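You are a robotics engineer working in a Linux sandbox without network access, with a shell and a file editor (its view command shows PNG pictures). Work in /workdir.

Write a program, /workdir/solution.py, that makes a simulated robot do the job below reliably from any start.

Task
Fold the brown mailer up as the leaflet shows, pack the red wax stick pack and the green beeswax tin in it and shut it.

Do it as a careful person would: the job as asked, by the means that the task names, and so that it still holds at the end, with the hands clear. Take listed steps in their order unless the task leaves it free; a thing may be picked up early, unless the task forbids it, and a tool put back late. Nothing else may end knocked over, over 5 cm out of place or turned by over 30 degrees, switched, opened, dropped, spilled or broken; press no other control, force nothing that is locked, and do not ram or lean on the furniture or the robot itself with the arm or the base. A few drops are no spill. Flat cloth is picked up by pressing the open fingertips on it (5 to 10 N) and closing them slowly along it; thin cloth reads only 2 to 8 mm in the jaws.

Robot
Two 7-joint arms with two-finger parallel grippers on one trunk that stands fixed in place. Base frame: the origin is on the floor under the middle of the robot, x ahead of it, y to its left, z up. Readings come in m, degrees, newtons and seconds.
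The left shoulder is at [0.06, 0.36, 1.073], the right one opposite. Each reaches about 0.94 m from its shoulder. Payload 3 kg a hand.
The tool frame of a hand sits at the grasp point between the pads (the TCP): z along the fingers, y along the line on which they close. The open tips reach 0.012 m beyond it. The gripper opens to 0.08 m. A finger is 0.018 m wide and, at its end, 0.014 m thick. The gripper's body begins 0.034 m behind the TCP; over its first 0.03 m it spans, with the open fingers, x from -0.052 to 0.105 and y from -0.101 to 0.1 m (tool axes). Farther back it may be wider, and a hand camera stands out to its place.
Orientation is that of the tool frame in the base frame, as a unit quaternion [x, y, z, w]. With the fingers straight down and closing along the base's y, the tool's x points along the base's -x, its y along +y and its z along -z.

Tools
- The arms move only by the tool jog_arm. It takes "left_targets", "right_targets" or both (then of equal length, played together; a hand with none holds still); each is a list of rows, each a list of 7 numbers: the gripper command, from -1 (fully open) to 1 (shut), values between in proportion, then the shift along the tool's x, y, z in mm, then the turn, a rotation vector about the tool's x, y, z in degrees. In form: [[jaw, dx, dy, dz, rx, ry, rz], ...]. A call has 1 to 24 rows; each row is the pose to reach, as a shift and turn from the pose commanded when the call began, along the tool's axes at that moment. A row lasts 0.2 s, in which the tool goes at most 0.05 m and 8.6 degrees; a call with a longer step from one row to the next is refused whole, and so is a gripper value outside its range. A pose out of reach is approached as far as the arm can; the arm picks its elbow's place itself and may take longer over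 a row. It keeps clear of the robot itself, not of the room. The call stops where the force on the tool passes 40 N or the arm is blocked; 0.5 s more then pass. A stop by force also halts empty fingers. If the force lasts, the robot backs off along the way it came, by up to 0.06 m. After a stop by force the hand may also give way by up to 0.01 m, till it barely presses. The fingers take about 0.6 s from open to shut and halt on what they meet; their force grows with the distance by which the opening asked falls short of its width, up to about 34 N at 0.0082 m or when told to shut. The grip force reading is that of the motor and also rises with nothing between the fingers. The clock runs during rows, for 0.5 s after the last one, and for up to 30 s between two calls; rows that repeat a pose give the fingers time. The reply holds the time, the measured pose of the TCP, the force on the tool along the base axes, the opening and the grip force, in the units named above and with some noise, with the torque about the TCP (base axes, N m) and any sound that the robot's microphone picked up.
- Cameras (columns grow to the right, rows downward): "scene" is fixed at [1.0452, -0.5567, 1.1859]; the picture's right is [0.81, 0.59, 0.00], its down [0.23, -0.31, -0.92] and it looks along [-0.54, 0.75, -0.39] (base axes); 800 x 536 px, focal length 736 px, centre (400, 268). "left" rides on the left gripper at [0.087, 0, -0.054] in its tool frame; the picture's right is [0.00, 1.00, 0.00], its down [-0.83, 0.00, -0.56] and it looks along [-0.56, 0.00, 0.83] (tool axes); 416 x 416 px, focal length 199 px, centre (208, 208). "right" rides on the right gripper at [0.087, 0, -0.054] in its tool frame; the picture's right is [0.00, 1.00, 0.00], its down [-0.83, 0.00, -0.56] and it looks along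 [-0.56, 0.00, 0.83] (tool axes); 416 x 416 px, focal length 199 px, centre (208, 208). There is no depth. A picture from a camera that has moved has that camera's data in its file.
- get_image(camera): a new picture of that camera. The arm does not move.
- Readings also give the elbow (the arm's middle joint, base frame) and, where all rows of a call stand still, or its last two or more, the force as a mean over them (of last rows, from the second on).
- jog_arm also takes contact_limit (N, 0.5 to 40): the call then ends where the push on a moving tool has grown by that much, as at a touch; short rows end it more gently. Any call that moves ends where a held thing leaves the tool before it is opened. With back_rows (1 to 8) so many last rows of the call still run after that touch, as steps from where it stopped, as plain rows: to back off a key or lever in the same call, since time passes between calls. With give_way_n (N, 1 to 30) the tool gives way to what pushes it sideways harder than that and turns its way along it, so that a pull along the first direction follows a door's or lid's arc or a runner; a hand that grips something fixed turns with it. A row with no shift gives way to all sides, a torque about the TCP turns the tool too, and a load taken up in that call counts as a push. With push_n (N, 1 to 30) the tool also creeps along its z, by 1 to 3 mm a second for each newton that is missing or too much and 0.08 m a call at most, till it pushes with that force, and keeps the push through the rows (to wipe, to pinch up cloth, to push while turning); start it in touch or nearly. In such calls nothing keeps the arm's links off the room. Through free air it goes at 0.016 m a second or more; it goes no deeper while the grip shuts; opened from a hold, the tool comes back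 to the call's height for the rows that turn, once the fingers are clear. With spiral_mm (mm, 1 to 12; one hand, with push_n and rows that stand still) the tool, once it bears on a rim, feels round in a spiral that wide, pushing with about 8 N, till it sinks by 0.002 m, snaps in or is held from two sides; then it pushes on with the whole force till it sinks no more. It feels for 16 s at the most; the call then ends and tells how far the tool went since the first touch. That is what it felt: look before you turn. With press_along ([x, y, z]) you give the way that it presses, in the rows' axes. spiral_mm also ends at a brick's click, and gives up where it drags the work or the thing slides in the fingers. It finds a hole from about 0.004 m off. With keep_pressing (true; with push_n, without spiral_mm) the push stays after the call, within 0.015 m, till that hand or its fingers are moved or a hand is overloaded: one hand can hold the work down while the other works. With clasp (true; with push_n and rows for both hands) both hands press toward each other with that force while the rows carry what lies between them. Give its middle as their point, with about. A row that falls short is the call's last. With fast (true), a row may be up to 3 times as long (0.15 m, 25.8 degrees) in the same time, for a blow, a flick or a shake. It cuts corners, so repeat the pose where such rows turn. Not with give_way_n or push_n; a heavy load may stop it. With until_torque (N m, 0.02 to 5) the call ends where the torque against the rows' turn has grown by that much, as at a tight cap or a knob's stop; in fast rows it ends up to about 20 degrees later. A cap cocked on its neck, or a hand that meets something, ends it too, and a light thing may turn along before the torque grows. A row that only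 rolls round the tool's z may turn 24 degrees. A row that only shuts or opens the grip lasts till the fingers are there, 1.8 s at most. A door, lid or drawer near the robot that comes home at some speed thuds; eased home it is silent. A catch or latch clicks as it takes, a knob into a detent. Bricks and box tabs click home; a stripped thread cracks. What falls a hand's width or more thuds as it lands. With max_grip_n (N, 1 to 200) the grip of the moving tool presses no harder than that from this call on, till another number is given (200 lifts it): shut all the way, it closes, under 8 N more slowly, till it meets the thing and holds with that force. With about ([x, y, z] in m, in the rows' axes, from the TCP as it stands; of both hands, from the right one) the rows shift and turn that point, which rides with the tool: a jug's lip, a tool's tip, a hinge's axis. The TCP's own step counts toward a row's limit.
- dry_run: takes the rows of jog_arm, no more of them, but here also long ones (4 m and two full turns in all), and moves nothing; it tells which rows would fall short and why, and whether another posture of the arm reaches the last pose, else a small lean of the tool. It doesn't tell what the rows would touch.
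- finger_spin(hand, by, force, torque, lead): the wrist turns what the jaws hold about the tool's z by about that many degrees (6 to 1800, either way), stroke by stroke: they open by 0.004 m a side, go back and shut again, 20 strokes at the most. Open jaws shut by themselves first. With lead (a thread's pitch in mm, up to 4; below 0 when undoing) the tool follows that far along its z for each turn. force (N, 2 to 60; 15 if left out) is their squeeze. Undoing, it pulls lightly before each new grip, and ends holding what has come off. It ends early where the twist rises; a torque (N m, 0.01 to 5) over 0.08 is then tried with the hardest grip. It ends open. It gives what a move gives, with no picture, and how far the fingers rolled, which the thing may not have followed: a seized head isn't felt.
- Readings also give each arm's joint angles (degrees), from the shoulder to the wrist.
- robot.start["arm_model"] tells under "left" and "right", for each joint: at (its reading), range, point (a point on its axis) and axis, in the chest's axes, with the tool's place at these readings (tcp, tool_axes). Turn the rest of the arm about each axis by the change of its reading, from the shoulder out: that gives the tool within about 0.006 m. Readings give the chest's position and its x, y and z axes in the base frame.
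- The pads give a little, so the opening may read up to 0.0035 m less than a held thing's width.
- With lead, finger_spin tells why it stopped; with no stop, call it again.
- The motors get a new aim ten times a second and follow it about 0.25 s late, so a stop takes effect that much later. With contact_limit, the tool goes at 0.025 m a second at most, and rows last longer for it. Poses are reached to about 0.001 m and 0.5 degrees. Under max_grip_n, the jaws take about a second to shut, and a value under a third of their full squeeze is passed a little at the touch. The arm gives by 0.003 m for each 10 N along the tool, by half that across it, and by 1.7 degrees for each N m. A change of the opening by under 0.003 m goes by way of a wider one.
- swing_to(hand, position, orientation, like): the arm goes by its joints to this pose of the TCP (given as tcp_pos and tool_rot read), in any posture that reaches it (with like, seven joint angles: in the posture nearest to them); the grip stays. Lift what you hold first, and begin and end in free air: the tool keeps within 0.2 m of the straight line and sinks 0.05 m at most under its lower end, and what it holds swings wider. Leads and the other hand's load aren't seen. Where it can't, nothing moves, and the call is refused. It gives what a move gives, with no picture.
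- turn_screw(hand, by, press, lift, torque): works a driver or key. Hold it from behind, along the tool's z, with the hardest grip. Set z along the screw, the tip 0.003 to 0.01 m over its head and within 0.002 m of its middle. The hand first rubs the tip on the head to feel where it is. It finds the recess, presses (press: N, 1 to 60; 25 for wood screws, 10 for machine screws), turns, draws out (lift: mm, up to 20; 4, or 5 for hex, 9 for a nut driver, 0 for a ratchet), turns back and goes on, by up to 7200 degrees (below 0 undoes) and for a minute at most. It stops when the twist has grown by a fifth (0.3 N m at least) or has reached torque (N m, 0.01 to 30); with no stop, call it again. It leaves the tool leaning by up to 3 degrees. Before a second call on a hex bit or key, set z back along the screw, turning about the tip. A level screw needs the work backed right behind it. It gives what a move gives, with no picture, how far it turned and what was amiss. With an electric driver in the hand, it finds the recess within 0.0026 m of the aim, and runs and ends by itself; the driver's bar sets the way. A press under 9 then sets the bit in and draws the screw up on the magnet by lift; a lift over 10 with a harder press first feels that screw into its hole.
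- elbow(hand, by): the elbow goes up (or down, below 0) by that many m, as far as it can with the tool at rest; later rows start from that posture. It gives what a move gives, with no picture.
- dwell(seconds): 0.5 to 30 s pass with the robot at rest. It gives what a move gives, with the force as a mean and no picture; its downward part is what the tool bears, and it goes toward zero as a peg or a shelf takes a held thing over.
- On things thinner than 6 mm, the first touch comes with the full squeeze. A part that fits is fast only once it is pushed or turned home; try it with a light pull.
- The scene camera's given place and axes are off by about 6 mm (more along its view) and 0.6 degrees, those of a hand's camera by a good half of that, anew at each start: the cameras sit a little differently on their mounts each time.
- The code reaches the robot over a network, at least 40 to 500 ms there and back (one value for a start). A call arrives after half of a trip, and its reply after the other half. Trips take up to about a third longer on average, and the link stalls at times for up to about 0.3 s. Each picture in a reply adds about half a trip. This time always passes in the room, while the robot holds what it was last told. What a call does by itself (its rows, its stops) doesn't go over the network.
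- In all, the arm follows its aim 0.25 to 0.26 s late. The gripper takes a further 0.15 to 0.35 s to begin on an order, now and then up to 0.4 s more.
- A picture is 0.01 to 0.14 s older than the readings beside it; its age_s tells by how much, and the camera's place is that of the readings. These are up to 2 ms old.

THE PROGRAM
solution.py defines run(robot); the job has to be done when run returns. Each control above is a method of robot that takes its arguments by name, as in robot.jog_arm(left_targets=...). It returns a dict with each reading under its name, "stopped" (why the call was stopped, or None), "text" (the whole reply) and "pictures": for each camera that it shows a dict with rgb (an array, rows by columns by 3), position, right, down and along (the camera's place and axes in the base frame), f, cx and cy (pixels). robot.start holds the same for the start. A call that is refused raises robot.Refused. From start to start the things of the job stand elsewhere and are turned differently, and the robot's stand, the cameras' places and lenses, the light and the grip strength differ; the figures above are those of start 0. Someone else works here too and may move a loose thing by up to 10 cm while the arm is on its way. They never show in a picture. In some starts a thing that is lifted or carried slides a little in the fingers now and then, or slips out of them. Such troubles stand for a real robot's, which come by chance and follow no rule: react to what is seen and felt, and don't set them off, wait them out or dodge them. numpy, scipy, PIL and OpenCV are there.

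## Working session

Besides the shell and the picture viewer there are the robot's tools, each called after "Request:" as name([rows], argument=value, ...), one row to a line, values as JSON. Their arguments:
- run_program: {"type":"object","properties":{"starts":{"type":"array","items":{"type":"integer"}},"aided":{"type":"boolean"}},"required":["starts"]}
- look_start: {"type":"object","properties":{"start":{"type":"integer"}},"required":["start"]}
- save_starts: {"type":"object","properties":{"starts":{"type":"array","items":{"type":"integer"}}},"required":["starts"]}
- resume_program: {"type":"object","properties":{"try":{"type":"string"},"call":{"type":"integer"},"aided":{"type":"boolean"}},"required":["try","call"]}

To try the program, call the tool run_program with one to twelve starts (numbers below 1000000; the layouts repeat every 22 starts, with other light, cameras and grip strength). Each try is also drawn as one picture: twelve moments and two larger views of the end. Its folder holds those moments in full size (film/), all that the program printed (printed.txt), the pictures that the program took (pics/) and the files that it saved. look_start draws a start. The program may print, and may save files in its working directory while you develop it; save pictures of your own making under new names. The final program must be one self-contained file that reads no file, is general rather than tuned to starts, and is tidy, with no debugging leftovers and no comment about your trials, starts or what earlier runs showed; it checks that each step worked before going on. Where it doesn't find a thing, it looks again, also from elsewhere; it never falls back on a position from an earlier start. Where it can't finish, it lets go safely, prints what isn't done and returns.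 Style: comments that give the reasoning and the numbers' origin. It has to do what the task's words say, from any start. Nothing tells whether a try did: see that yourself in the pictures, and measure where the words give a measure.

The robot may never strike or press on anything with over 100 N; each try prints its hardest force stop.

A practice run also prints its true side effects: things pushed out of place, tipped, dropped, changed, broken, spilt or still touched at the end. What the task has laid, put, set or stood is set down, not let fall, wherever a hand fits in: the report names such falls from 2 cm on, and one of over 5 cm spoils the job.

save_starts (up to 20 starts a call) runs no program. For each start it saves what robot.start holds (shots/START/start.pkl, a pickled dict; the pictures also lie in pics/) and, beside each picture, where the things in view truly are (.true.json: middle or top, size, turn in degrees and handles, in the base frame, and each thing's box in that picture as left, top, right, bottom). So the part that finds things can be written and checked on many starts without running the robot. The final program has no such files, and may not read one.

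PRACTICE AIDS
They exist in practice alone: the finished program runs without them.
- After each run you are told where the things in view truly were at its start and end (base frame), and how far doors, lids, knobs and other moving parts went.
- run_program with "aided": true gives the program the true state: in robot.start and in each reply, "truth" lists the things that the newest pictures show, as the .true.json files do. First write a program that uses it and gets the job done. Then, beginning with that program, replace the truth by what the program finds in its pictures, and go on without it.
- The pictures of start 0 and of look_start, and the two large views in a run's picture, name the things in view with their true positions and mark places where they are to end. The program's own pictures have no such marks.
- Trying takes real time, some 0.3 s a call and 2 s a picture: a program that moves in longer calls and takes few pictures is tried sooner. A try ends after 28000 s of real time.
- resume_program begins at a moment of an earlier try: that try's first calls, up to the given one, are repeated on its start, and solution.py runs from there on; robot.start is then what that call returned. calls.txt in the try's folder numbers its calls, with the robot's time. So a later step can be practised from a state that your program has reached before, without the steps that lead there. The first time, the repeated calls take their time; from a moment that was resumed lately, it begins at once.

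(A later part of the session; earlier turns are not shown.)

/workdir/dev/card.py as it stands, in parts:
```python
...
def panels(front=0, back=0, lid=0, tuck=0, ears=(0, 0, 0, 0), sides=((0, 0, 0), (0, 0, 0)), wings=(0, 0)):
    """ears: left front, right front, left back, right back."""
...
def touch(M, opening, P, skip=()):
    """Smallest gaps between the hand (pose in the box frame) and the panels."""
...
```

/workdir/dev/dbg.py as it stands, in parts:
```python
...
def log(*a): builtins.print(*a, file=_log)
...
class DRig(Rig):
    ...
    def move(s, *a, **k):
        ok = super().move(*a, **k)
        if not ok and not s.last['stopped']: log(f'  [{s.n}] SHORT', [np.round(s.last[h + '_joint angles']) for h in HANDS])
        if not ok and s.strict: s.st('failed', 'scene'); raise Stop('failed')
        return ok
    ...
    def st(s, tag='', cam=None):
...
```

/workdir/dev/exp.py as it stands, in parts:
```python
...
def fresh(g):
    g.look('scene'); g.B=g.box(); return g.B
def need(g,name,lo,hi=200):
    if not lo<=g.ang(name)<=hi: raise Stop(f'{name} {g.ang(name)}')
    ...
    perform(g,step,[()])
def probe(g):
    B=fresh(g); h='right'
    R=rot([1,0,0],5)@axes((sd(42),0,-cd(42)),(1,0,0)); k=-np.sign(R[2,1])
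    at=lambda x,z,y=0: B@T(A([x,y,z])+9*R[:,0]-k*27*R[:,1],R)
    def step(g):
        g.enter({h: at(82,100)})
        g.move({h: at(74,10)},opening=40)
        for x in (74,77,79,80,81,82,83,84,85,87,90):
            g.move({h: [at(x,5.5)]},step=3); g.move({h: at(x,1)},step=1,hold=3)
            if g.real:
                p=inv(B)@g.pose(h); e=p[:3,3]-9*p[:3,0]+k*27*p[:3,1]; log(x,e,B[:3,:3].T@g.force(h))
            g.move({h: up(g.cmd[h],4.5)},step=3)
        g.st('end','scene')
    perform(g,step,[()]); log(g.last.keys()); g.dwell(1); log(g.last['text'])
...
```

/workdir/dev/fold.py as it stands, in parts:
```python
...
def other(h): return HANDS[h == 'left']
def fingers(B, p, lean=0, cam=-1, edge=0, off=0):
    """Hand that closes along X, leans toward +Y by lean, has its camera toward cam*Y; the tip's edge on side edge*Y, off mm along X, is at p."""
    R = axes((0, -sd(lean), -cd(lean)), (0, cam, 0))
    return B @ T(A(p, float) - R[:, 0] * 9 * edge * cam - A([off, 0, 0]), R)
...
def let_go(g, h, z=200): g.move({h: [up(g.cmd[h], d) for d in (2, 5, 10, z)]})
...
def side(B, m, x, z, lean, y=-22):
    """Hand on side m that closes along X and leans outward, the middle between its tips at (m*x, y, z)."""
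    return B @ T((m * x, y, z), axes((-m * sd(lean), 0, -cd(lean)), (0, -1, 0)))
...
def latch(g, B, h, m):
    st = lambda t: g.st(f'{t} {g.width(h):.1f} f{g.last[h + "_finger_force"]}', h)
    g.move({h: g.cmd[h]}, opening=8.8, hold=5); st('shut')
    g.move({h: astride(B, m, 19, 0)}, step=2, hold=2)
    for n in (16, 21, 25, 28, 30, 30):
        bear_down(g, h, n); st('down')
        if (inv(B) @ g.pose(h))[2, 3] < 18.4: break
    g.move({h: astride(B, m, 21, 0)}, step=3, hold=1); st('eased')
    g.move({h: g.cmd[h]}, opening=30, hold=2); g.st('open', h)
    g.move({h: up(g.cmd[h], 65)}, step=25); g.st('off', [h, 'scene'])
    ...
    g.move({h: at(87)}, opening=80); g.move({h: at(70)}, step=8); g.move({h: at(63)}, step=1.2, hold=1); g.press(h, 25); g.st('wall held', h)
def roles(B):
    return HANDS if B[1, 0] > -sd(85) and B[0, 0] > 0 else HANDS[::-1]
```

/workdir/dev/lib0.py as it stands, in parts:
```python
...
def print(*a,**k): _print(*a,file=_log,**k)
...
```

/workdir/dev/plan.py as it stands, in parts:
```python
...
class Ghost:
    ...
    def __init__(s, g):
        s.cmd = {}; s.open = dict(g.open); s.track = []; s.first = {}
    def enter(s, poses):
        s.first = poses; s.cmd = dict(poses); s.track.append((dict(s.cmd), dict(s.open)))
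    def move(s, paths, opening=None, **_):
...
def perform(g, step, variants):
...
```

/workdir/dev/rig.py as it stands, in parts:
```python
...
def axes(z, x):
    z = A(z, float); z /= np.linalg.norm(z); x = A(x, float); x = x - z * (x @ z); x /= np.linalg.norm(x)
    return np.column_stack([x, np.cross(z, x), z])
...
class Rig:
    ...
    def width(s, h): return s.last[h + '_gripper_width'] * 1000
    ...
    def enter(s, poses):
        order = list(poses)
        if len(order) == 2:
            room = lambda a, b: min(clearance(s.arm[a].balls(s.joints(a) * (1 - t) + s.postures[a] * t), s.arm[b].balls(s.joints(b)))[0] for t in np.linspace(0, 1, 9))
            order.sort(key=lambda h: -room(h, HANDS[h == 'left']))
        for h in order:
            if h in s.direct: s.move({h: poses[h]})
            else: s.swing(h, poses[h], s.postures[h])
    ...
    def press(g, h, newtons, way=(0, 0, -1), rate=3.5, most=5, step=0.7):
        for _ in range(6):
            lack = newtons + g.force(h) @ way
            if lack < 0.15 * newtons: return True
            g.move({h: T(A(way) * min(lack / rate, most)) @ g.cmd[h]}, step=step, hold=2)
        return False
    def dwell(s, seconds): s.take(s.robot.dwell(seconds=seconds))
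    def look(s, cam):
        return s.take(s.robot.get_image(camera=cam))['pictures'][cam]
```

Request:
resume_program(try="063_start16", call=256, aided=true)

```text
start 16: the program crashed; ended at 446 s after 11 calls; force stops 0; side effects: kit box left roll is still touched; picture: runs/064_start16/film.png
truly, at the start (base frame, m): brown mailer middle [0.532, -0.045, 0.741], turned -43.0 degrees; red wax stick pack middle [0.471, 0.191, 0.748], turned 27.0 degrees; brown mailer inside top [0.534, -0.042, 0.743], turned -43.0 degrees; green beeswax tin middle [0.334, 0.148, 0.749], turned -48.0 degrees; brown mailer right front ear middle [0.556, -0.177, 0.741], turned to -0.0 degrees (shut 90.0, open 0.0); brown mailer front wall middle [0.476, -0.105, 0.741], turned to 0.0 degrees (shut 90.0, open 0.0); brown mailer right outer wall middle [0.619, -0.126, 0.741], turned to -0.0 degrees (shut 90.0, open 0.0); brown mailer right wall top middle [0.644, -0.149, 0.741], turned to -0.0 degrees (shut 90.0, open 0.0); brown mailer right inner wall middle [0.668, -0.171, 0.741], turned to -0.0 degrees (shut 90.0, open 0.0); brown mailer left lid wing middle [0.569, 0.142, 0.741], turned to 0.0 degrees (shut 90.0, open 0.0); brown mailer left back ear middle [0.507, 0.087, 0.741], turned to 0.0 degrees (shut 90.0, open 0.0); brown mailer right back ear middle [0.665, -0.059, 0.741], turned to 0.0 degrees (shut 90.0, open 0.0); mailer leaflet middle [0.778, 0.236, 0.887], turned -47.0 degrees; brown mailer left inner wall middle [0.395, 0.081, 0.741], turned to -0.0 degrees (shut 90.0, open 0.0); brown mailer left front ear middle [0.398, -0.032, 0.741], turned to -0.0 degrees (shut 90.0, open 0.0); brown mailer back wall middle [0.587, 0.015,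 0.741], turned to -0.0 degrees (shut 90.0, open 0.0)
truly, at the end (base frame, m): brown mailer middle [0.567, -0.056, 0.741], turned -92.0 degrees; red wax stick pack middle [0.471, 0.191, 0.748], turned 27.0 degrees; brown mailer inside top [0.571, -0.056, 0.743], turned -92.0 degrees; green beeswax tin middle [0.334, 0.148, 0.749], turned -48.0 degrees; brown mailer left wall top middle [0.569, 0.028, 0.802], turned to 90.6 degrees (shut 90.0, open 0.0); brown mailer left outer wall middle [0.569, 0.032, 0.772], turned to 90.4 degrees (shut 90.0, open 0.0); brown mailer left inner wall middle [0.569, 0.025, 0.773], turned to 88.7 degrees (shut 90.0, open 0.0); brown mailer left lid wing middle [0.619, 0.042, 0.852], turned to 0.1 degrees (shut 90.0, open 0.0); brown mailer front wall middle [0.515, -0.054, 0.772], turned to 90.2 degrees (shut 90.0, open 0.0); brown mailer tuck flap middle [0.614, -0.057, 0.929], turned to 1.1 degrees (shut 90.0, open 0.0); brown mailer lid middle [0.616, -0.057, 0.852], turned to 0.4 degrees (shut 90.0, open 0.0); brown mailer back wall middle [0.618, -0.057, 0.772], turned to 90.9 degrees (shut 90.0, open 0.0); brown mailer right lid wing middle [0.613, -0.157, 0.853], turned to 0.1 degrees (shut 90.0, open 0.0); brown mailer right front ear middle [0.535, -0.137, 0.77], turned to 96.8 degrees (shut 90.0, open 0.0); brown mailer right back ear middle [0.593, -0.14, 0.77], turned to 95.2 degrees (shut 90.0, open 0.0); brown mailer right outer wall middle [0.563, -0.175, 0.742], turned to 0.3 degrees (shut 90.0, open 0.0)
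truly, parts that move: brown mailer right front ear turns from 90 (shut) to 0 (open) degrees: -0 at the start, -0 to 97.1 on the way, 96.8 at the end; brown mailer front wall turns from 90 (shut) to 0 (open) degrees: 0 at the start, 0 to 91.6 on the way, 90.2 at the end; brown mailer right outer wall turns from 90 (shut) to 0 (open) degrees: -0 at the start, -0 to 0.4 on the way, 0.3 at the end; brown mailer right wall top turns from 90 (shut) to 0 (open) degrees: -0 at the start, -0.6 to -0 on the way, -0.2 at the end; brown mailer right inner wall turns from 90 (shut) to 0 (open) degrees: -0 at the start, -0.1 to 0.9 on the way, -0 at the end; brown mailer left lid wing turns from 90 (shut) to 0 (open) degrees: 0 at the start, 0 to 0.2 on the way, 0.1 at the end; brown mailer left back ear turns from 90 (shut) to 0 (open) degrees: 0 at the start, 0 to 0 on the way, 0 at the end; brown mailer right back ear turns from 90 (shut) to 0 (open) degrees: 0 at the start, 0 to 95.5 on the way, 95.2 at the end
Traceback (most recent call last):
  File "solution.py", line 4, in run
    try: exp.run(robot)
         ~~~~~~~^^^^^^^
  File "/workdir/dev/exp.py", line 67, in run
    for f in (sideB,): f(g)
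                       ~^^^
  File "/workdir/dev/exp.py", line 30, in sideB
    perform(g, lift_side, [(B,'right',1,3)]); need(g,'right outer wall',80); latch(g,B,'right',1)
    ~~~~~~~^^^^^^^^^^^^^^^^^^^^^^^^^^^^^^^^^
  File "/workdir/dev/plan.py", line 55, in perform
    p = plan(g, step, *args)
  File "/workdir/dev/plan.py", line 42, in plan
    ghost = Ghost(g); step(ghost, *args); best = (-999, None, 'none')
                      ~~~~^^^^^^^^^^^^^^
  File "/workdir/dev/fold.py", line 156, in lift_side
    g.move({H: [up(g.cmd[H], 6), T(-50 * m * B[:3, 0]) @ up(g.cmd[H], 50)]}, step=25)
                   ~~~~~^^^
KeyError: 'left'
```

```bash
cd /workdir; dev/S 40 200 x
```

```text
== 064_start16 22:03:09
[10] 446s wall held l(-130,-22,62|-4,-4,21) r(62,-86,180|0,0,0) liw=89 low=90 lwt=91 rbe=95 rfe=97 box(0,0,1) 0 t0 tab 81.05,0.29
```

```bash
cd /workdir; sed -i 's/s.cmd = {}; s.open = dict(g.open)/s.cmd = dict(g.cmd); s.open = dict(g.open)/; s/s.first = poses; s.cmd = dict(poses);/s.first = poses; s.cmd.update(poses);/' dev/plan.py; grep -n "s.cmd" dev/plan.py | head -3
```

```text
7:        s.cmd = dict(g.cmd); s.open = dict(g.open); s.track = []; s.first = {}
9:        s.first = poses; s.cmd.update(poses); s.track.append((dict(s.cmd), dict(s.open)))
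16:            n = int(max(max(gap(s.cmd[h], to[h]) / A([60, 15])) for h in to)) + 1; at = dict(s.cmd)
```

Request:
resume_program(try="063_start16", call=256, aided=true)

```text
start 16: the program ran to its end; ended at 508 s after 58 calls; force stops 0; side effects: none; picture: runs/065_start16/film.png
truly, at the start (base frame, m): brown mailer middle [0.532, -0.045, 0.741], turned -43.0 degrees; red wax stick pack middle [0.471, 0.191, 0.748], turned 27.0 degrees; brown mailer inside top [0.534, -0.042, 0.743], turned -43.0 degrees; green beeswax tin middle [0.334, 0.148, 0.749], turned -48.0 degrees; brown mailer right front ear middle [0.556, -0.177, 0.741], turned to -0.0 degrees (shut 90.0, open 0.0); brown mailer front wall middle [0.476, -0.105, 0.741], turned to 0.0 degrees (shut 90.0, open 0.0); brown mailer right outer wall middle [0.619, -0.126, 0.741], turned to -0.0 degrees (shut 90.0, open 0.0); brown mailer right wall top middle [0.644, -0.149, 0.741], turned to -0.0 degrees (shut 90.0, open 0.0); brown mailer right inner wall middle [0.668, -0.171, 0.741], turned to -0.0 degrees (shut 90.0, open 0.0); brown mailer left lid wing middle [0.569, 0.142, 0.741], turned to 0.0 degrees (shut 90.0, open 0.0); brown mailer left back ear middle [0.507, 0.087, 0.741], turned to 0.0 degrees (shut 90.0, open 0.0); brown mailer right back ear middle [0.665, -0.059, 0.741], turned to 0.0 degrees (shut 90.0, open 0.0); mailer leaflet middle [0.778, 0.236, 0.887], turned -47.0 degrees; brown mailer left inner wall middle [0.395, 0.081, 0.741], turned to -0.0 degrees (shut 90.0, open 0.0); brown mailer left front ear middle [0.398, -0.032, 0.741], turned to -0.0 degrees (shut 90.0, open 0.0); brown mailer back wall middle [0.587, 0.015, 0.741], turned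 to -0.0 degrees (shut 90.0, open 0.0)
truly, at the end (base frame, m): brown mailer middle [0.572, -0.041, 0.741], turned -92.0 degrees; red wax stick pack middle [0.471, 0.191, 0.748], turned 27.0 degrees; brown mailer inside top [0.576, -0.041, 0.743], turned -92.0 degrees; brown mailer right wall top middle [0.569, -0.126, 0.803], turned to 89.8 degrees (shut 90.0, open 0.0); brown mailer right inner wall middle [0.569, -0.122, 0.773], turned to 89.5 degrees (shut 90.0, open 0.0); brown mailer right outer wall middle [0.569, -0.129, 0.772], turned to 89.5 degrees (shut 90.0, open 0.0); brown mailer right lid wing middle [0.618, -0.142, 0.852], turned to 0.1 degrees (shut 90.0, open 0.0); brown mailer left wall top middle [0.575, 0.044, 0.802], turned to 90.6 degrees (shut 90.0, open 0.0); brown mailer left lid wing middle [0.625, 0.057, 0.852], turned to 0.1 degrees (shut 90.0, open 0.0); brown mailer front wall middle [0.52, -0.039, 0.772], turned to 90.3 degrees (shut 90.0, open 0.0); brown mailer lid middle [0.621, -0.042, 0.852], turned to 0.2 degrees (shut 90.0, open 0.0); brown mailer left outer wall middle [0.575, 0.048, 0.772], turned to 89.5 degrees (shut 90.0, open 0.0); brown mailer left inner wall middle [0.575, 0.041, 0.773], turned to 88.8 degrees (shut 90.0, open 0.0); brown mailer back wall middle [0.623, -0.042, 0.772], turned to 90.9 degrees (shut 90.0, open 0.0); brown mailer tuck flap middle [0.619, -0.042, 0.929], turned to 1.0 degrees (shut 90.0, open 0.0); mailer leaflet middle [0.795, 0.251, 0.887], turned -45.0 degrees
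truly, parts that move: brown mailer right front ear turns from 90 (shut) to 0 (open) degrees: -0 at the start, -0 to 96.8 on the way, 89.5 at the end; brown mailer front wall turns from 90 (shut) to 0 (open) degrees: 0 at the start, 0 to 90.3 on the way, 90.3 at the end; brown mailer right outer wall turns from 90 (shut) to 0 (open) degrees: -0 at the start, -0.1 to 90.6 on the way, 89.5 at the end; brown mailer right wall top turns from 90 (shut) to 0 (open) degrees: -0 at the start, -0.2 to 91.8 on the way, 89.8 at the end; brown mailer right inner wall turns from 90 (shut) to 0 (open) degrees: -0 at the start, -0 to 138.1 on the way, 89.5 at the end; brown mailer left lid wing turns from 90 (shut) to 0 (open) degrees: 0 at the start, 0 to 0.1 on the way, 0.1 at the end; brown mailer left back ear turns from 90 (shut) to 0 (open) degrees: 0 at the start, 0 to 0 on the way, 0 at the end; brown mailer right back ear turns from 90 (shut) to 0 (open) degrees: 0 at the start, 0 to 95.8 on the way, 89.5 at the end
```

```bash
cd /workdir; dev/S 40 200 x
```

```text
== 065_start16 22:07:09
[10] 446s wall held l(-130,-22,62|-1,-6,23) r(62,-86,181|1,-1,-0) liw=89 low=90 lwt=91 rbe=95 rfe=97 box(0,0,1) 0 t0 tab 81.05,0.29
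lift_side 36 L 50 R 50 c 42 sw [40] ['right', 1, 3]
[20] 462s squeeze 2.7 l(-128,-21,63|-7,-3,25) r(252,-22,0.5|10,0,3) liw=89 low=90 lwt=91 rbe=95 rfe=97 box(1,1,1) 0 t0 tab 81.05,0.27
[23] 466s toggled l(-129,-21,62|-8,-3,24) r(233,-22,44|10,-2,8) liw=89 low=90 lwt=91 rbe=95 rfe=97 riw=38 rwt=8 box(0,1,1) 0 t0 tab 81.16,0.26
[25] 468s 70 l(-129,-21,62|-7,-3,24) r(211,-22,57|4,-1,6) liw=89 low=90 lwt=91 rbe=95 rfe=97 riw=67 rwt=5 box(0,1,1) 0 t0 tab 81.16,0.26
[27] 471s let go l(-128,-21,62|-7,-3,24) r(255,-23,3.4|-1,-1,0) liw=89 low=90 lwt=91 rbe=95 rfe=97 riw=32 box(1,1,1) 0 t0 tab 81.16,0.26
[29] 474s pass 2 l(-128,-21,62|-6,-3,24) r(196,-22,28|3,-1,2) liw=89 low=90 lwt=91 rbe=95 rfe=97 riw=71 row=2 rwt=11 box(1,1,1) 0 t0 tab 81.16,0.26
[31] 476s half l(-128,-21,62|-6,-3,24) r(148,-22,69|2,0,-1) liw=89 low=90 lwt=91 rbe=95 rfe=97 riw=61 row=49 rwt=9 box(1,1,1) 0 t0 tab 81.05,0.26
[33] 478s 3/4 l(-128,-21,62|-6,-2,24) r(121,-22,71|2,0,1) liw=89 low=90 lwt=91 rbe=95 rfe=97 riw=65 row=65 rwt=9 box(1,1,1) 0 t0 tab 81.05,0.26
[35] 481s level l(-128,-21,62|-5,-1,23) r(72,-22,53|2,1,1) liw=89 low=90 lwt=91 rbe=96 rfe=97 riw=90 row=90 rwt=10 box(1,1,1) 0 t0 tab 81.05,0.26
[38] 486s down l(-179,-21,103|0,0,1) r(69,-21,25|0,0,1) liw=89 low=90 lwt=91 rbe=93 rfe=93 riw=129 row=88 rwt=8 box(0,4,2) 0 t0 tab 81.03,0.40
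[40] 490s shut 33.4 f18.1 l(-178,-21,103|0,0,0) r(69,-22,25|0,0,0) liw=89 low=90 lwt=91 riw=138 row=90 rwt=18 box(-11,4,27) 0 t15 tab 81.03,0.40
[43] 494s down 16.8 f17.5 l(-178,-22,103|0,0,-1) r(69,-21,22|7,-2,16) liw=89 low=90 lwt=91 riw=130 row=90 rwt=38 box(-12,5,1) 0 t0 tab 81.03,0.40 tab 71.02,6.81
[45] 495s down 11.5 f17.1 l(-178,-22,103|0,0,-1) r(71,-21,22|5,1,16) liw=89 low=90 lwt=91 riw=125 row=90 rwt=50 box(-12,5,2) 0 t0 tab 81.03,0.40 tab 78.18,4.68
[47] 498s down 10.1 f7.3 l(-178,-22,103|0,0,0) r(72,-21,21|3,0,21) liw=89 low=90 lwt=91 riw=121 row=90 rwt=57 box(-12,5,3) 0 t1 tab 81.03,0.40 tab 80.64,3.90
[49] 500s down 9.7 f6.9 l(-178,-22,103|-1,-1,1) r(74,-21,20|3,-2,22) liw=89 low=90 lwt=91 riw=107 row=90 rwt=73 box(-12,5,5) 0 t2 tab 81.03,0.40 tab 82.31,2.33
  [50] note: heard: click
[51] 502s down 10.1 f8.0 l(-179,-22,103|0,0,-0) r(74,-21,18|0,2,24) liw=89 low=90 lwt=91 riw=89 row=90 rwt=92 box(-12,5,6) -1 t3 tab 81.03,0.40 tab 82.34,0.24
[53] 504s eased 9.5 f5.0 l(-178,-21,103|0,1,-1) r(69,-21,20|1,1,-0) liw=89 low=90 lwt=91 riw=89 row=90 rwt=92 box(-15,4,3) 0 t0 tab 81.03,0.40 tab 82.34,0.25
[55] 506s open l(-178,-21,103|0,0,1) r(69,-21,20|-1,0,-0) liw=89 low=90 lwt=91 riw=90 row=90 rwt=90 box(-15,4,1) 0 t0 tab 81.03,0.40 tab 81.03,0.49
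[58] 508s off l(-178,-21,103|-1,0,-0) r(68,-21,86|0,1,-0) liw=89 low=90 lwt=91 riw=90 row=90 rwt=90 box(-15,4,1) 0 t0 tab 81.14,0.40 tab 81.03,0.49
```

```bash
cd /workdir
tail -1 runs/065*/calls.txt
sed -i 's/opening=8.8, hold=5); st/opening=8.8, hold=5, max_grip_n=200); st/' dev/fold.py
python3 - <<'E'
s=open('dev/fold.py').read()
a=s.index('def roles(')
s=s[:a]+'''def over(p, yaw, z, off=0):
    """Hand that points down at p, its camera toward yaw, shifted by off toward the camera."""
    R = axes((0, 0, -1), (cd(yaw), sd(yaw), 0)); return T(A([*p[:2], 740 + z]) + off * R[:, 0], R)
def pick(g, h, p, yaw, off):
    g.enter({h: over(p, yaw, 120, off)})
    g.move({h: over(p, yaw, 30, off)}, opening=80); g.move({h: over(p, yaw, 6, off)}, step=8, hold=1)
    g.move({h: g.cmd[h]}, opening=0, max_grip_n=20); g.st(f'gripped {g.width(h)}', h)
    g.move({h: [over(p, yaw, 15, off), over(p, yaw, 130, off)]}, step=25); g.st(f'lifted {g.width(h)}', h)
def put(g, B, h, x, y, z, lean, opening):
    m = np.sign(x); at = lambda dz: side(B, m, abs(x), z + dz, -lean, y)
    g.enter({h: at(110)})
    g.move({h: at(70)}, step=25); g.move({h: at(0)}, step=8, hold=1); g.st('down', h)
    g.move({h: g.cmd[h]}, opening=opening, hold=2); g.st('released', h)
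    g.move({h: [at(70), at(110)]}, step=20); g.st('up', h)
def hold_front(g, B, h, m):
    at = lambda z: fingers(B, (m * 25, -51.5, z))
    g.move({h: at(68)}, opening=80); g.move({h: at(60)}, step=1.2, hold=1); g.press(h, 25); g.st('front held', h)
def on_wing(B, m, w):
    r, z, lean, yaw = 36, 112, 62, np.interp(w, (0, 90, 165), (-15, 0, 28))
    R = rot([0, 0, 1], -m * yaw) @ axes((-m * sd(lean), 0, -cd(lean)), (0, 0, 1)); n = A([m * sd(w), cd(w), 0])
    corners = A([R[:, 0] * a + R[:, 1] * b for a in (-9, 9) for b in (-14, 14)]); weight = np.exp(-corners @ n / 2)
    corner = weight @ corners / weight.sum(); corner[2] = 0
    p = A([m * (77 + r * cd(w)), 51.5 - r * sd(w), z]) - corner
    return B @ T(p + n * (1.5 - (corners @ n).min() + corner @ n), R)
def wing(g, B, P, m):
    H = other(P); at = lambda w: on_wing(B, m, w); out = lambda M, x, y, z=0: T(B[:3, :3] @ (m * x, y, z)) @ M
    g.enter({P: out(at(0), 45, 15, 50), H: fingers(B, (-m * 25, -60, 150))})
    hold_front(g, B, H, -m)
    g.move({P: [out(at(0), 30, 12), out(at(0), 0, 8)]}, opening=0, step=20); g.st('at wing', 'scene')
    g.move({P: [at(w) for w in range(0, 50, 15)]}, step=5); g.st('45', 'scene')
    g.move({P: [at(w) for w in range(60, 110, 15)]}, step=8); g.st('105', 'scene')
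    g.move({P: [at(w) for w in (120, 135, 150, 165, 172)]}, step=8); g.dwell(3); g.st('170', 'scene')
    g.move({P: [at(w) for w in (160, 145, 130, 115, 100, 85)]}, step=10)
    g.move({P: out(at(85), 50, 0, 50)}); g.st('free', 'scene')
    let_go(g, H, 110)
'''+s[a:]
open('dev/fold.py','w').write(s)
E
cat > dev/t3.py <<'E'
from fold import *
from card import *
B=np.eye(4); S=((90,90,90),)*2
for w in (0,15,30,45,60,75,90,105,120,135,150,165,172):
    M=on_wing(B,1,w); print(w,M[:3,3].round(),touch(M,0,panels(90,90,0,0,(90,)*4,S,(0,w)),skip=[('pad','Rwing')]))
P=panels(90,90,0,0,(90,)*4,S)
for x,y,z,lean,o in ((-34,-6,17,10,52),(21,-6,22.5,0,61),(33,-6,20,15,61),(-25,-6,23,0,52)):
    print(x,touch(side(B,np.sign(x),abs(x),z,-lean,y),o,P))
E
cd dev; python3 t3.py
```

```text
314 508.0 s get_image
0 [111.  68. 112.] shank/Rwing 5 body/Rwing 28 pad/lid 33
15 [112.  58. 112.] shank/Rwing 9 body/Rwing 30 pad/lid 32
30 [110.  50. 112.] shank/Rwing 11 pad/lid 28 body/Rwing 32
45 [106.  42. 112.] shank/Rwing 14 pad/lid 23 body/Rwing 35
60 [ 99.  35. 112.] shank/Rwing 16 pad/lid 17 shank/lid 34
75 [ 92.  30. 112.] pad/lid 12 shank/Rwing 17 shank/lid 28
90 [ 83.  16. 112.] shank/Rwing 18 pad/lid 21 shank/lid 28
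105 [ 73.   4. 112.] shank/Rwing 17 body/Rwing 31 pad/lid 31
120 [ 62.   5. 112.] shank/Rwing 17 body/Rwing 25 body/lid 26
135 [ 53.  10. 112.] shank/Rwing 16 body/Rwing 19 body/lid 20
150 [ 45.  18. 112.] shank/Rwing 14 body/Rwing 14 body/lid 15
165 [ 39.  26. 112.] pad/lid 9 body/Rwing 10 body/lid 10
172 [ 38.  31. 112.] pad/lid 5 body/Rwing 7 body/lid 7
-34 shank/Linner 3 shank/Ltop 4 box/lid 4
21 shank/Rinner 3 box/lid 4 shank/Rtop 4
33 body/Linner 0 body/Ltop 1 body/LF 4
-25 shank/Linner 3 box/lid 4 shank/Ltop 5
```

```bash
cd /workdir; python3 - <<'E'
s=open('dev/exp.py').read()
s=s[:s.index('def probe(')]+'''def goods(g):
    g.move({'right':T((0,-150,60))@g.cmd['right']})
    for name,yaws,off,place in (('red wax stick pack',(0,180),8,(-34,-6,17,10,52)),('green beeswax tin',range(0,360,60),0,(21,-6,22.5,0,61))):
        g.look('left'); B=fresh(g); t=g.things[name]; p=A(t['centre'])*1000
        perform(g,pick,[('left',p,t['yaw']+y,off) for y in yaws]); B=fresh(g)
        perform(g,put,[(B,'left',*place)]); t=g.things[name]; log(name,(inv(B)@A([*A(t['centre'])*1000,1]))[:3],t['yaw'],t['tilt'])
    g.st('CHECKPOINT goods','scene')
def wings(g):
    for P,m in (('right',1),('left',-1)):
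        B=fresh(g); perform(g,wing,[(B,P,m)]); need(g,('left','right')[m>0]+' lid wing',60)
    g.st('CHECKPOINT wings','scene')
def run(robot):
    g=DRig(robot)
    for f in (goods,wings): f(g)
'''
open('dev/exp.py','w').write(s)
E
```

```text
(no output)
```

Request:
resume_program(try="065_start16", call=314, aided=true)

```text
start 16: the program crashed; ended at 523 s after 12 calls; force stops 0; side effects: kit box front is still touched; kit box right side is still touched; kit box right inner is still touched; kit sticks is still touched; picture: runs/066_start16/film.png
truly, at the start (base frame, m): brown mailer middle [0.532, -0.045, 0.741], turned -43.0 degrees; red wax stick pack middle [0.471, 0.191, 0.748], turned 27.0 degrees; brown mailer inside top [0.534, -0.042, 0.743], turned -43.0 degrees; green beeswax tin middle [0.334, 0.148, 0.749], turned -48.0 degrees; brown mailer right front ear middle [0.556, -0.177, 0.741], turned to -0.0 degrees (shut 90.0, open 0.0); brown mailer front wall middle [0.476, -0.105, 0.741], turned to 0.0 degrees (shut 90.0, open 0.0); brown mailer right outer wall middle [0.619, -0.126, 0.741], turned to -0.0 degrees (shut 90.0, open 0.0); brown mailer right wall top middle [0.644, -0.149, 0.741], turned to -0.0 degrees (shut 90.0, open 0.0); brown mailer right inner wall middle [0.668, -0.171, 0.741], turned to -0.0 degrees (shut 90.0, open 0.0); brown mailer left lid wing middle [0.569, 0.142, 0.741], turned to 0.0 degrees (shut 90.0, open 0.0); brown mailer left back ear middle [0.507, 0.087, 0.741], turned to 0.0 degrees (shut 90.0, open 0.0); brown mailer right back ear middle [0.665, -0.059, 0.741], turned to 0.0 degrees (shut 90.0, open 0.0); mailer leaflet middle [0.778, 0.236, 0.887], turned -47.0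 degrees; brown mailer left inner wall middle [0.395, 0.081, 0.741], turned to -0.0 degrees (shut 90.0, open 0.0); brown mailer left front ear middle [0.398, -0.032, 0.741], turned to -0.0 degrees (shut 90.0, open 0.0); brown mailer back wall middle [0.587, 0.015, 0.741], turned to -0.0 degrees (shut 90.0, open 0.0)
truly, at the end (base frame, m): brown mailer middle [0.487, -0.229, 0.812], turned -64.0 degrees; red wax stick pack middle [0.471, 0.192, 0.872], turned 27.0 degrees; green beeswax tin middle [0.334, 0.148, 0.749], turned -48.0 degrees; brown mailer right wall top middle [0.574, -0.274, 0.868], turned to 35.4 degrees (shut 90.0, open 0.0); brown mailer right inner wall middle [0.551, -0.262, 0.853], turned to 99.5 degrees (shut 90.0, open 0.0); brown mailer right outer wall middle [0.548, -0.291, 0.854], turned to 84.6 degrees (shut 90.0, open 0.0); brown mailer front wall middle [0.483, -0.21, 0.869], turned to 89.7 degrees (shut 90.0, open 0.0); brown mailer right lid wing middle [0.638, -0.259, 0.846], turned to 0.1 degrees (shut 90.0, open 0.0); brown mailer back wall middle [0.536, -0.216, 0.781], turned to 90.9 degrees (shut 90.0, open 0.0); brown mailer lid middle [0.596, -0.174, 0.815], turned to -0.2 degrees (shut 90.0, open 0.0); brown mailer left inner wall middle [0.476, -0.143, 0.8], turned to 88.9 degrees (shut 90.0, open 0.0); brown mailer left wall top middle [0.497, -0.125, 0.811], turned to 90.4 degrees (shut 90.0, open 0.0); brown mailer tuck flap middle [0.653, -0.134, 0.847], turned to 1.0 degrees (shut 90.0, open 0.0); brown mailer left back ear middle [0.487, -0.143, 0.773], turned to 89.5 degrees (shut 90.0, open 0.0); brown mailer left lid wing middle [0.554, -0.09, 0.784], turned to 0.1 degrees (shut 90.0, open 0.0); mailer leaflet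 middle [0.795, 0.251, 0.887], turned -45.0 degrees
truly, parts that move: brown mailer right front ear turns from 90 (shut) to 0 (open) degrees: -0 at the start, -0 to 96.8 on the way, 89.5 at the end; brown mailer front wall turns from 90 (shut) to 0 (open) degrees: 0 at the start, 0 to 90.4 on the way, 89.7 at the end; brown mailer right outer wall turns from 90 (shut) to 0 (open) degrees: -0 at the start, -0.1 to 90.5 on the way, 84.6 at the end; brown mailer right wall top turns from 90 (shut) to 0 (open) degrees: -0 at the start, -0.2 to 60.8 on the way, 35.4 at the end; brown mailer right inner wall turns from 90 (shut) to 0 (open) degrees: -0 at the start, -0 to 138.2 on the way, 99.5 at the end; brown mailer left lid wing turns from 90 (shut) to 0 (open) degrees: 0 at the start, 0 to 0.1 on the way, 0.1 at the end; brown mailer left back ear turns from 90 (shut) to 0 (open) degrees: 0 at the start, 0 to 89.5 on the way, 89.5 at the end; brown mailer right back ear turns from 90 (shut) to 0 (open) degrees: 0 at the start, 0 to 95.2 on the way, 89.1 at the end
Traceback (most recent call last):
  File "solution.py", line 4, in run
    try: exp.run(robot)
         ~~~~~~~^^^^^^^
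  File "/workdir/dev/exp.py", line 64, in run
    for f in (goods,wings): f(g)
                            ~^^^
  File "/workdir/dev/exp.py", line 56, in goods
    perform(g,put,[(B,'left',*place)]); t=g.things[name]; log(name,(inv(B)@A([*A(t['centre'])*1000,1]))[:3],t['yaw'],t['tilt'])
    ~~~~~~~^^^^^^^^^^^^^^^^^^^^^^^^^^^
  File "/workdir/dev/plan.py", line 63, in perform
    step(g, *args)
    ~~~~^^^^^^^^^^
  File "/workdir/dev/fold.py", line 184, in put
    g.enter({h: at(110)})
    ~~~~~~~^^^^^^^^^^^^^^
  File "/workdir/dev/rig.py", line 110, in enter
    else: s.swing(h, poses[h], s.postures[h])
          ~~~~~~~^^^^^^^^^^^^^^^^^^^^^^^^^^^^
  File "/workdir/dev/rig.py", line 101, in swing
    s.take(s.robot.swing_to(hand=h, position=list(tcp[:3, 3] / 1000), orientation=list(Rot.from_matrix(M[:3, :3]).as_quat()), like=list(map(float, q))))
           ~~~~~~~~~~~~~~~~^^^^^^^^^^^^^^^^^^^^^^^^^^^^^^^^^^^^^^^^^^^^^^^^^^^^^^^^^^^^^^^^^^^^^^^^^^^^^^^^^^^^^^^^^^^^^^^^^^^^^^^^^^^^^^^^^^^^^^^^^^^^
Refused: it found no way there; nothing moved
```

```bash
cd /workdir; sed -i 's/(B|F|\[lr\]\[fb\]e)=(89|90|91|92)\/\/g;/(B|F|[lr][fb]e|[lr](iw|ow|wt))=(89|90|91|92)\/\/g; s\/ tab 8[0-9.]*,0\\.[0-9]*\/\/g;/' dev/S; dev/S 50 200 x
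```

```text
== 066_start16 22:15:17
pick 36 L 50 R 50 c 271 sw [40] ['left', 27.0, 8]
[8] 520s gripped 43.4 l(-384,212,5.2|0,-1,-0) r(64,58,144|0,0,-1) riw=100 row=85 rwt=35 box(-1,28,72) -1 t66 tab 42.80,28.39
[10] 522s lifted 43.4 l(-383,212,129|0,0,-1) r(64,58,144|0,0,-0) riw=100 row=85 rwt=35 box(-1,28,72) -1 t66 tab 42.80,28.39
put -63 L 36lim R 50 c -63 sw [26] ['left', -34, -6, 17, 10, 52]
```

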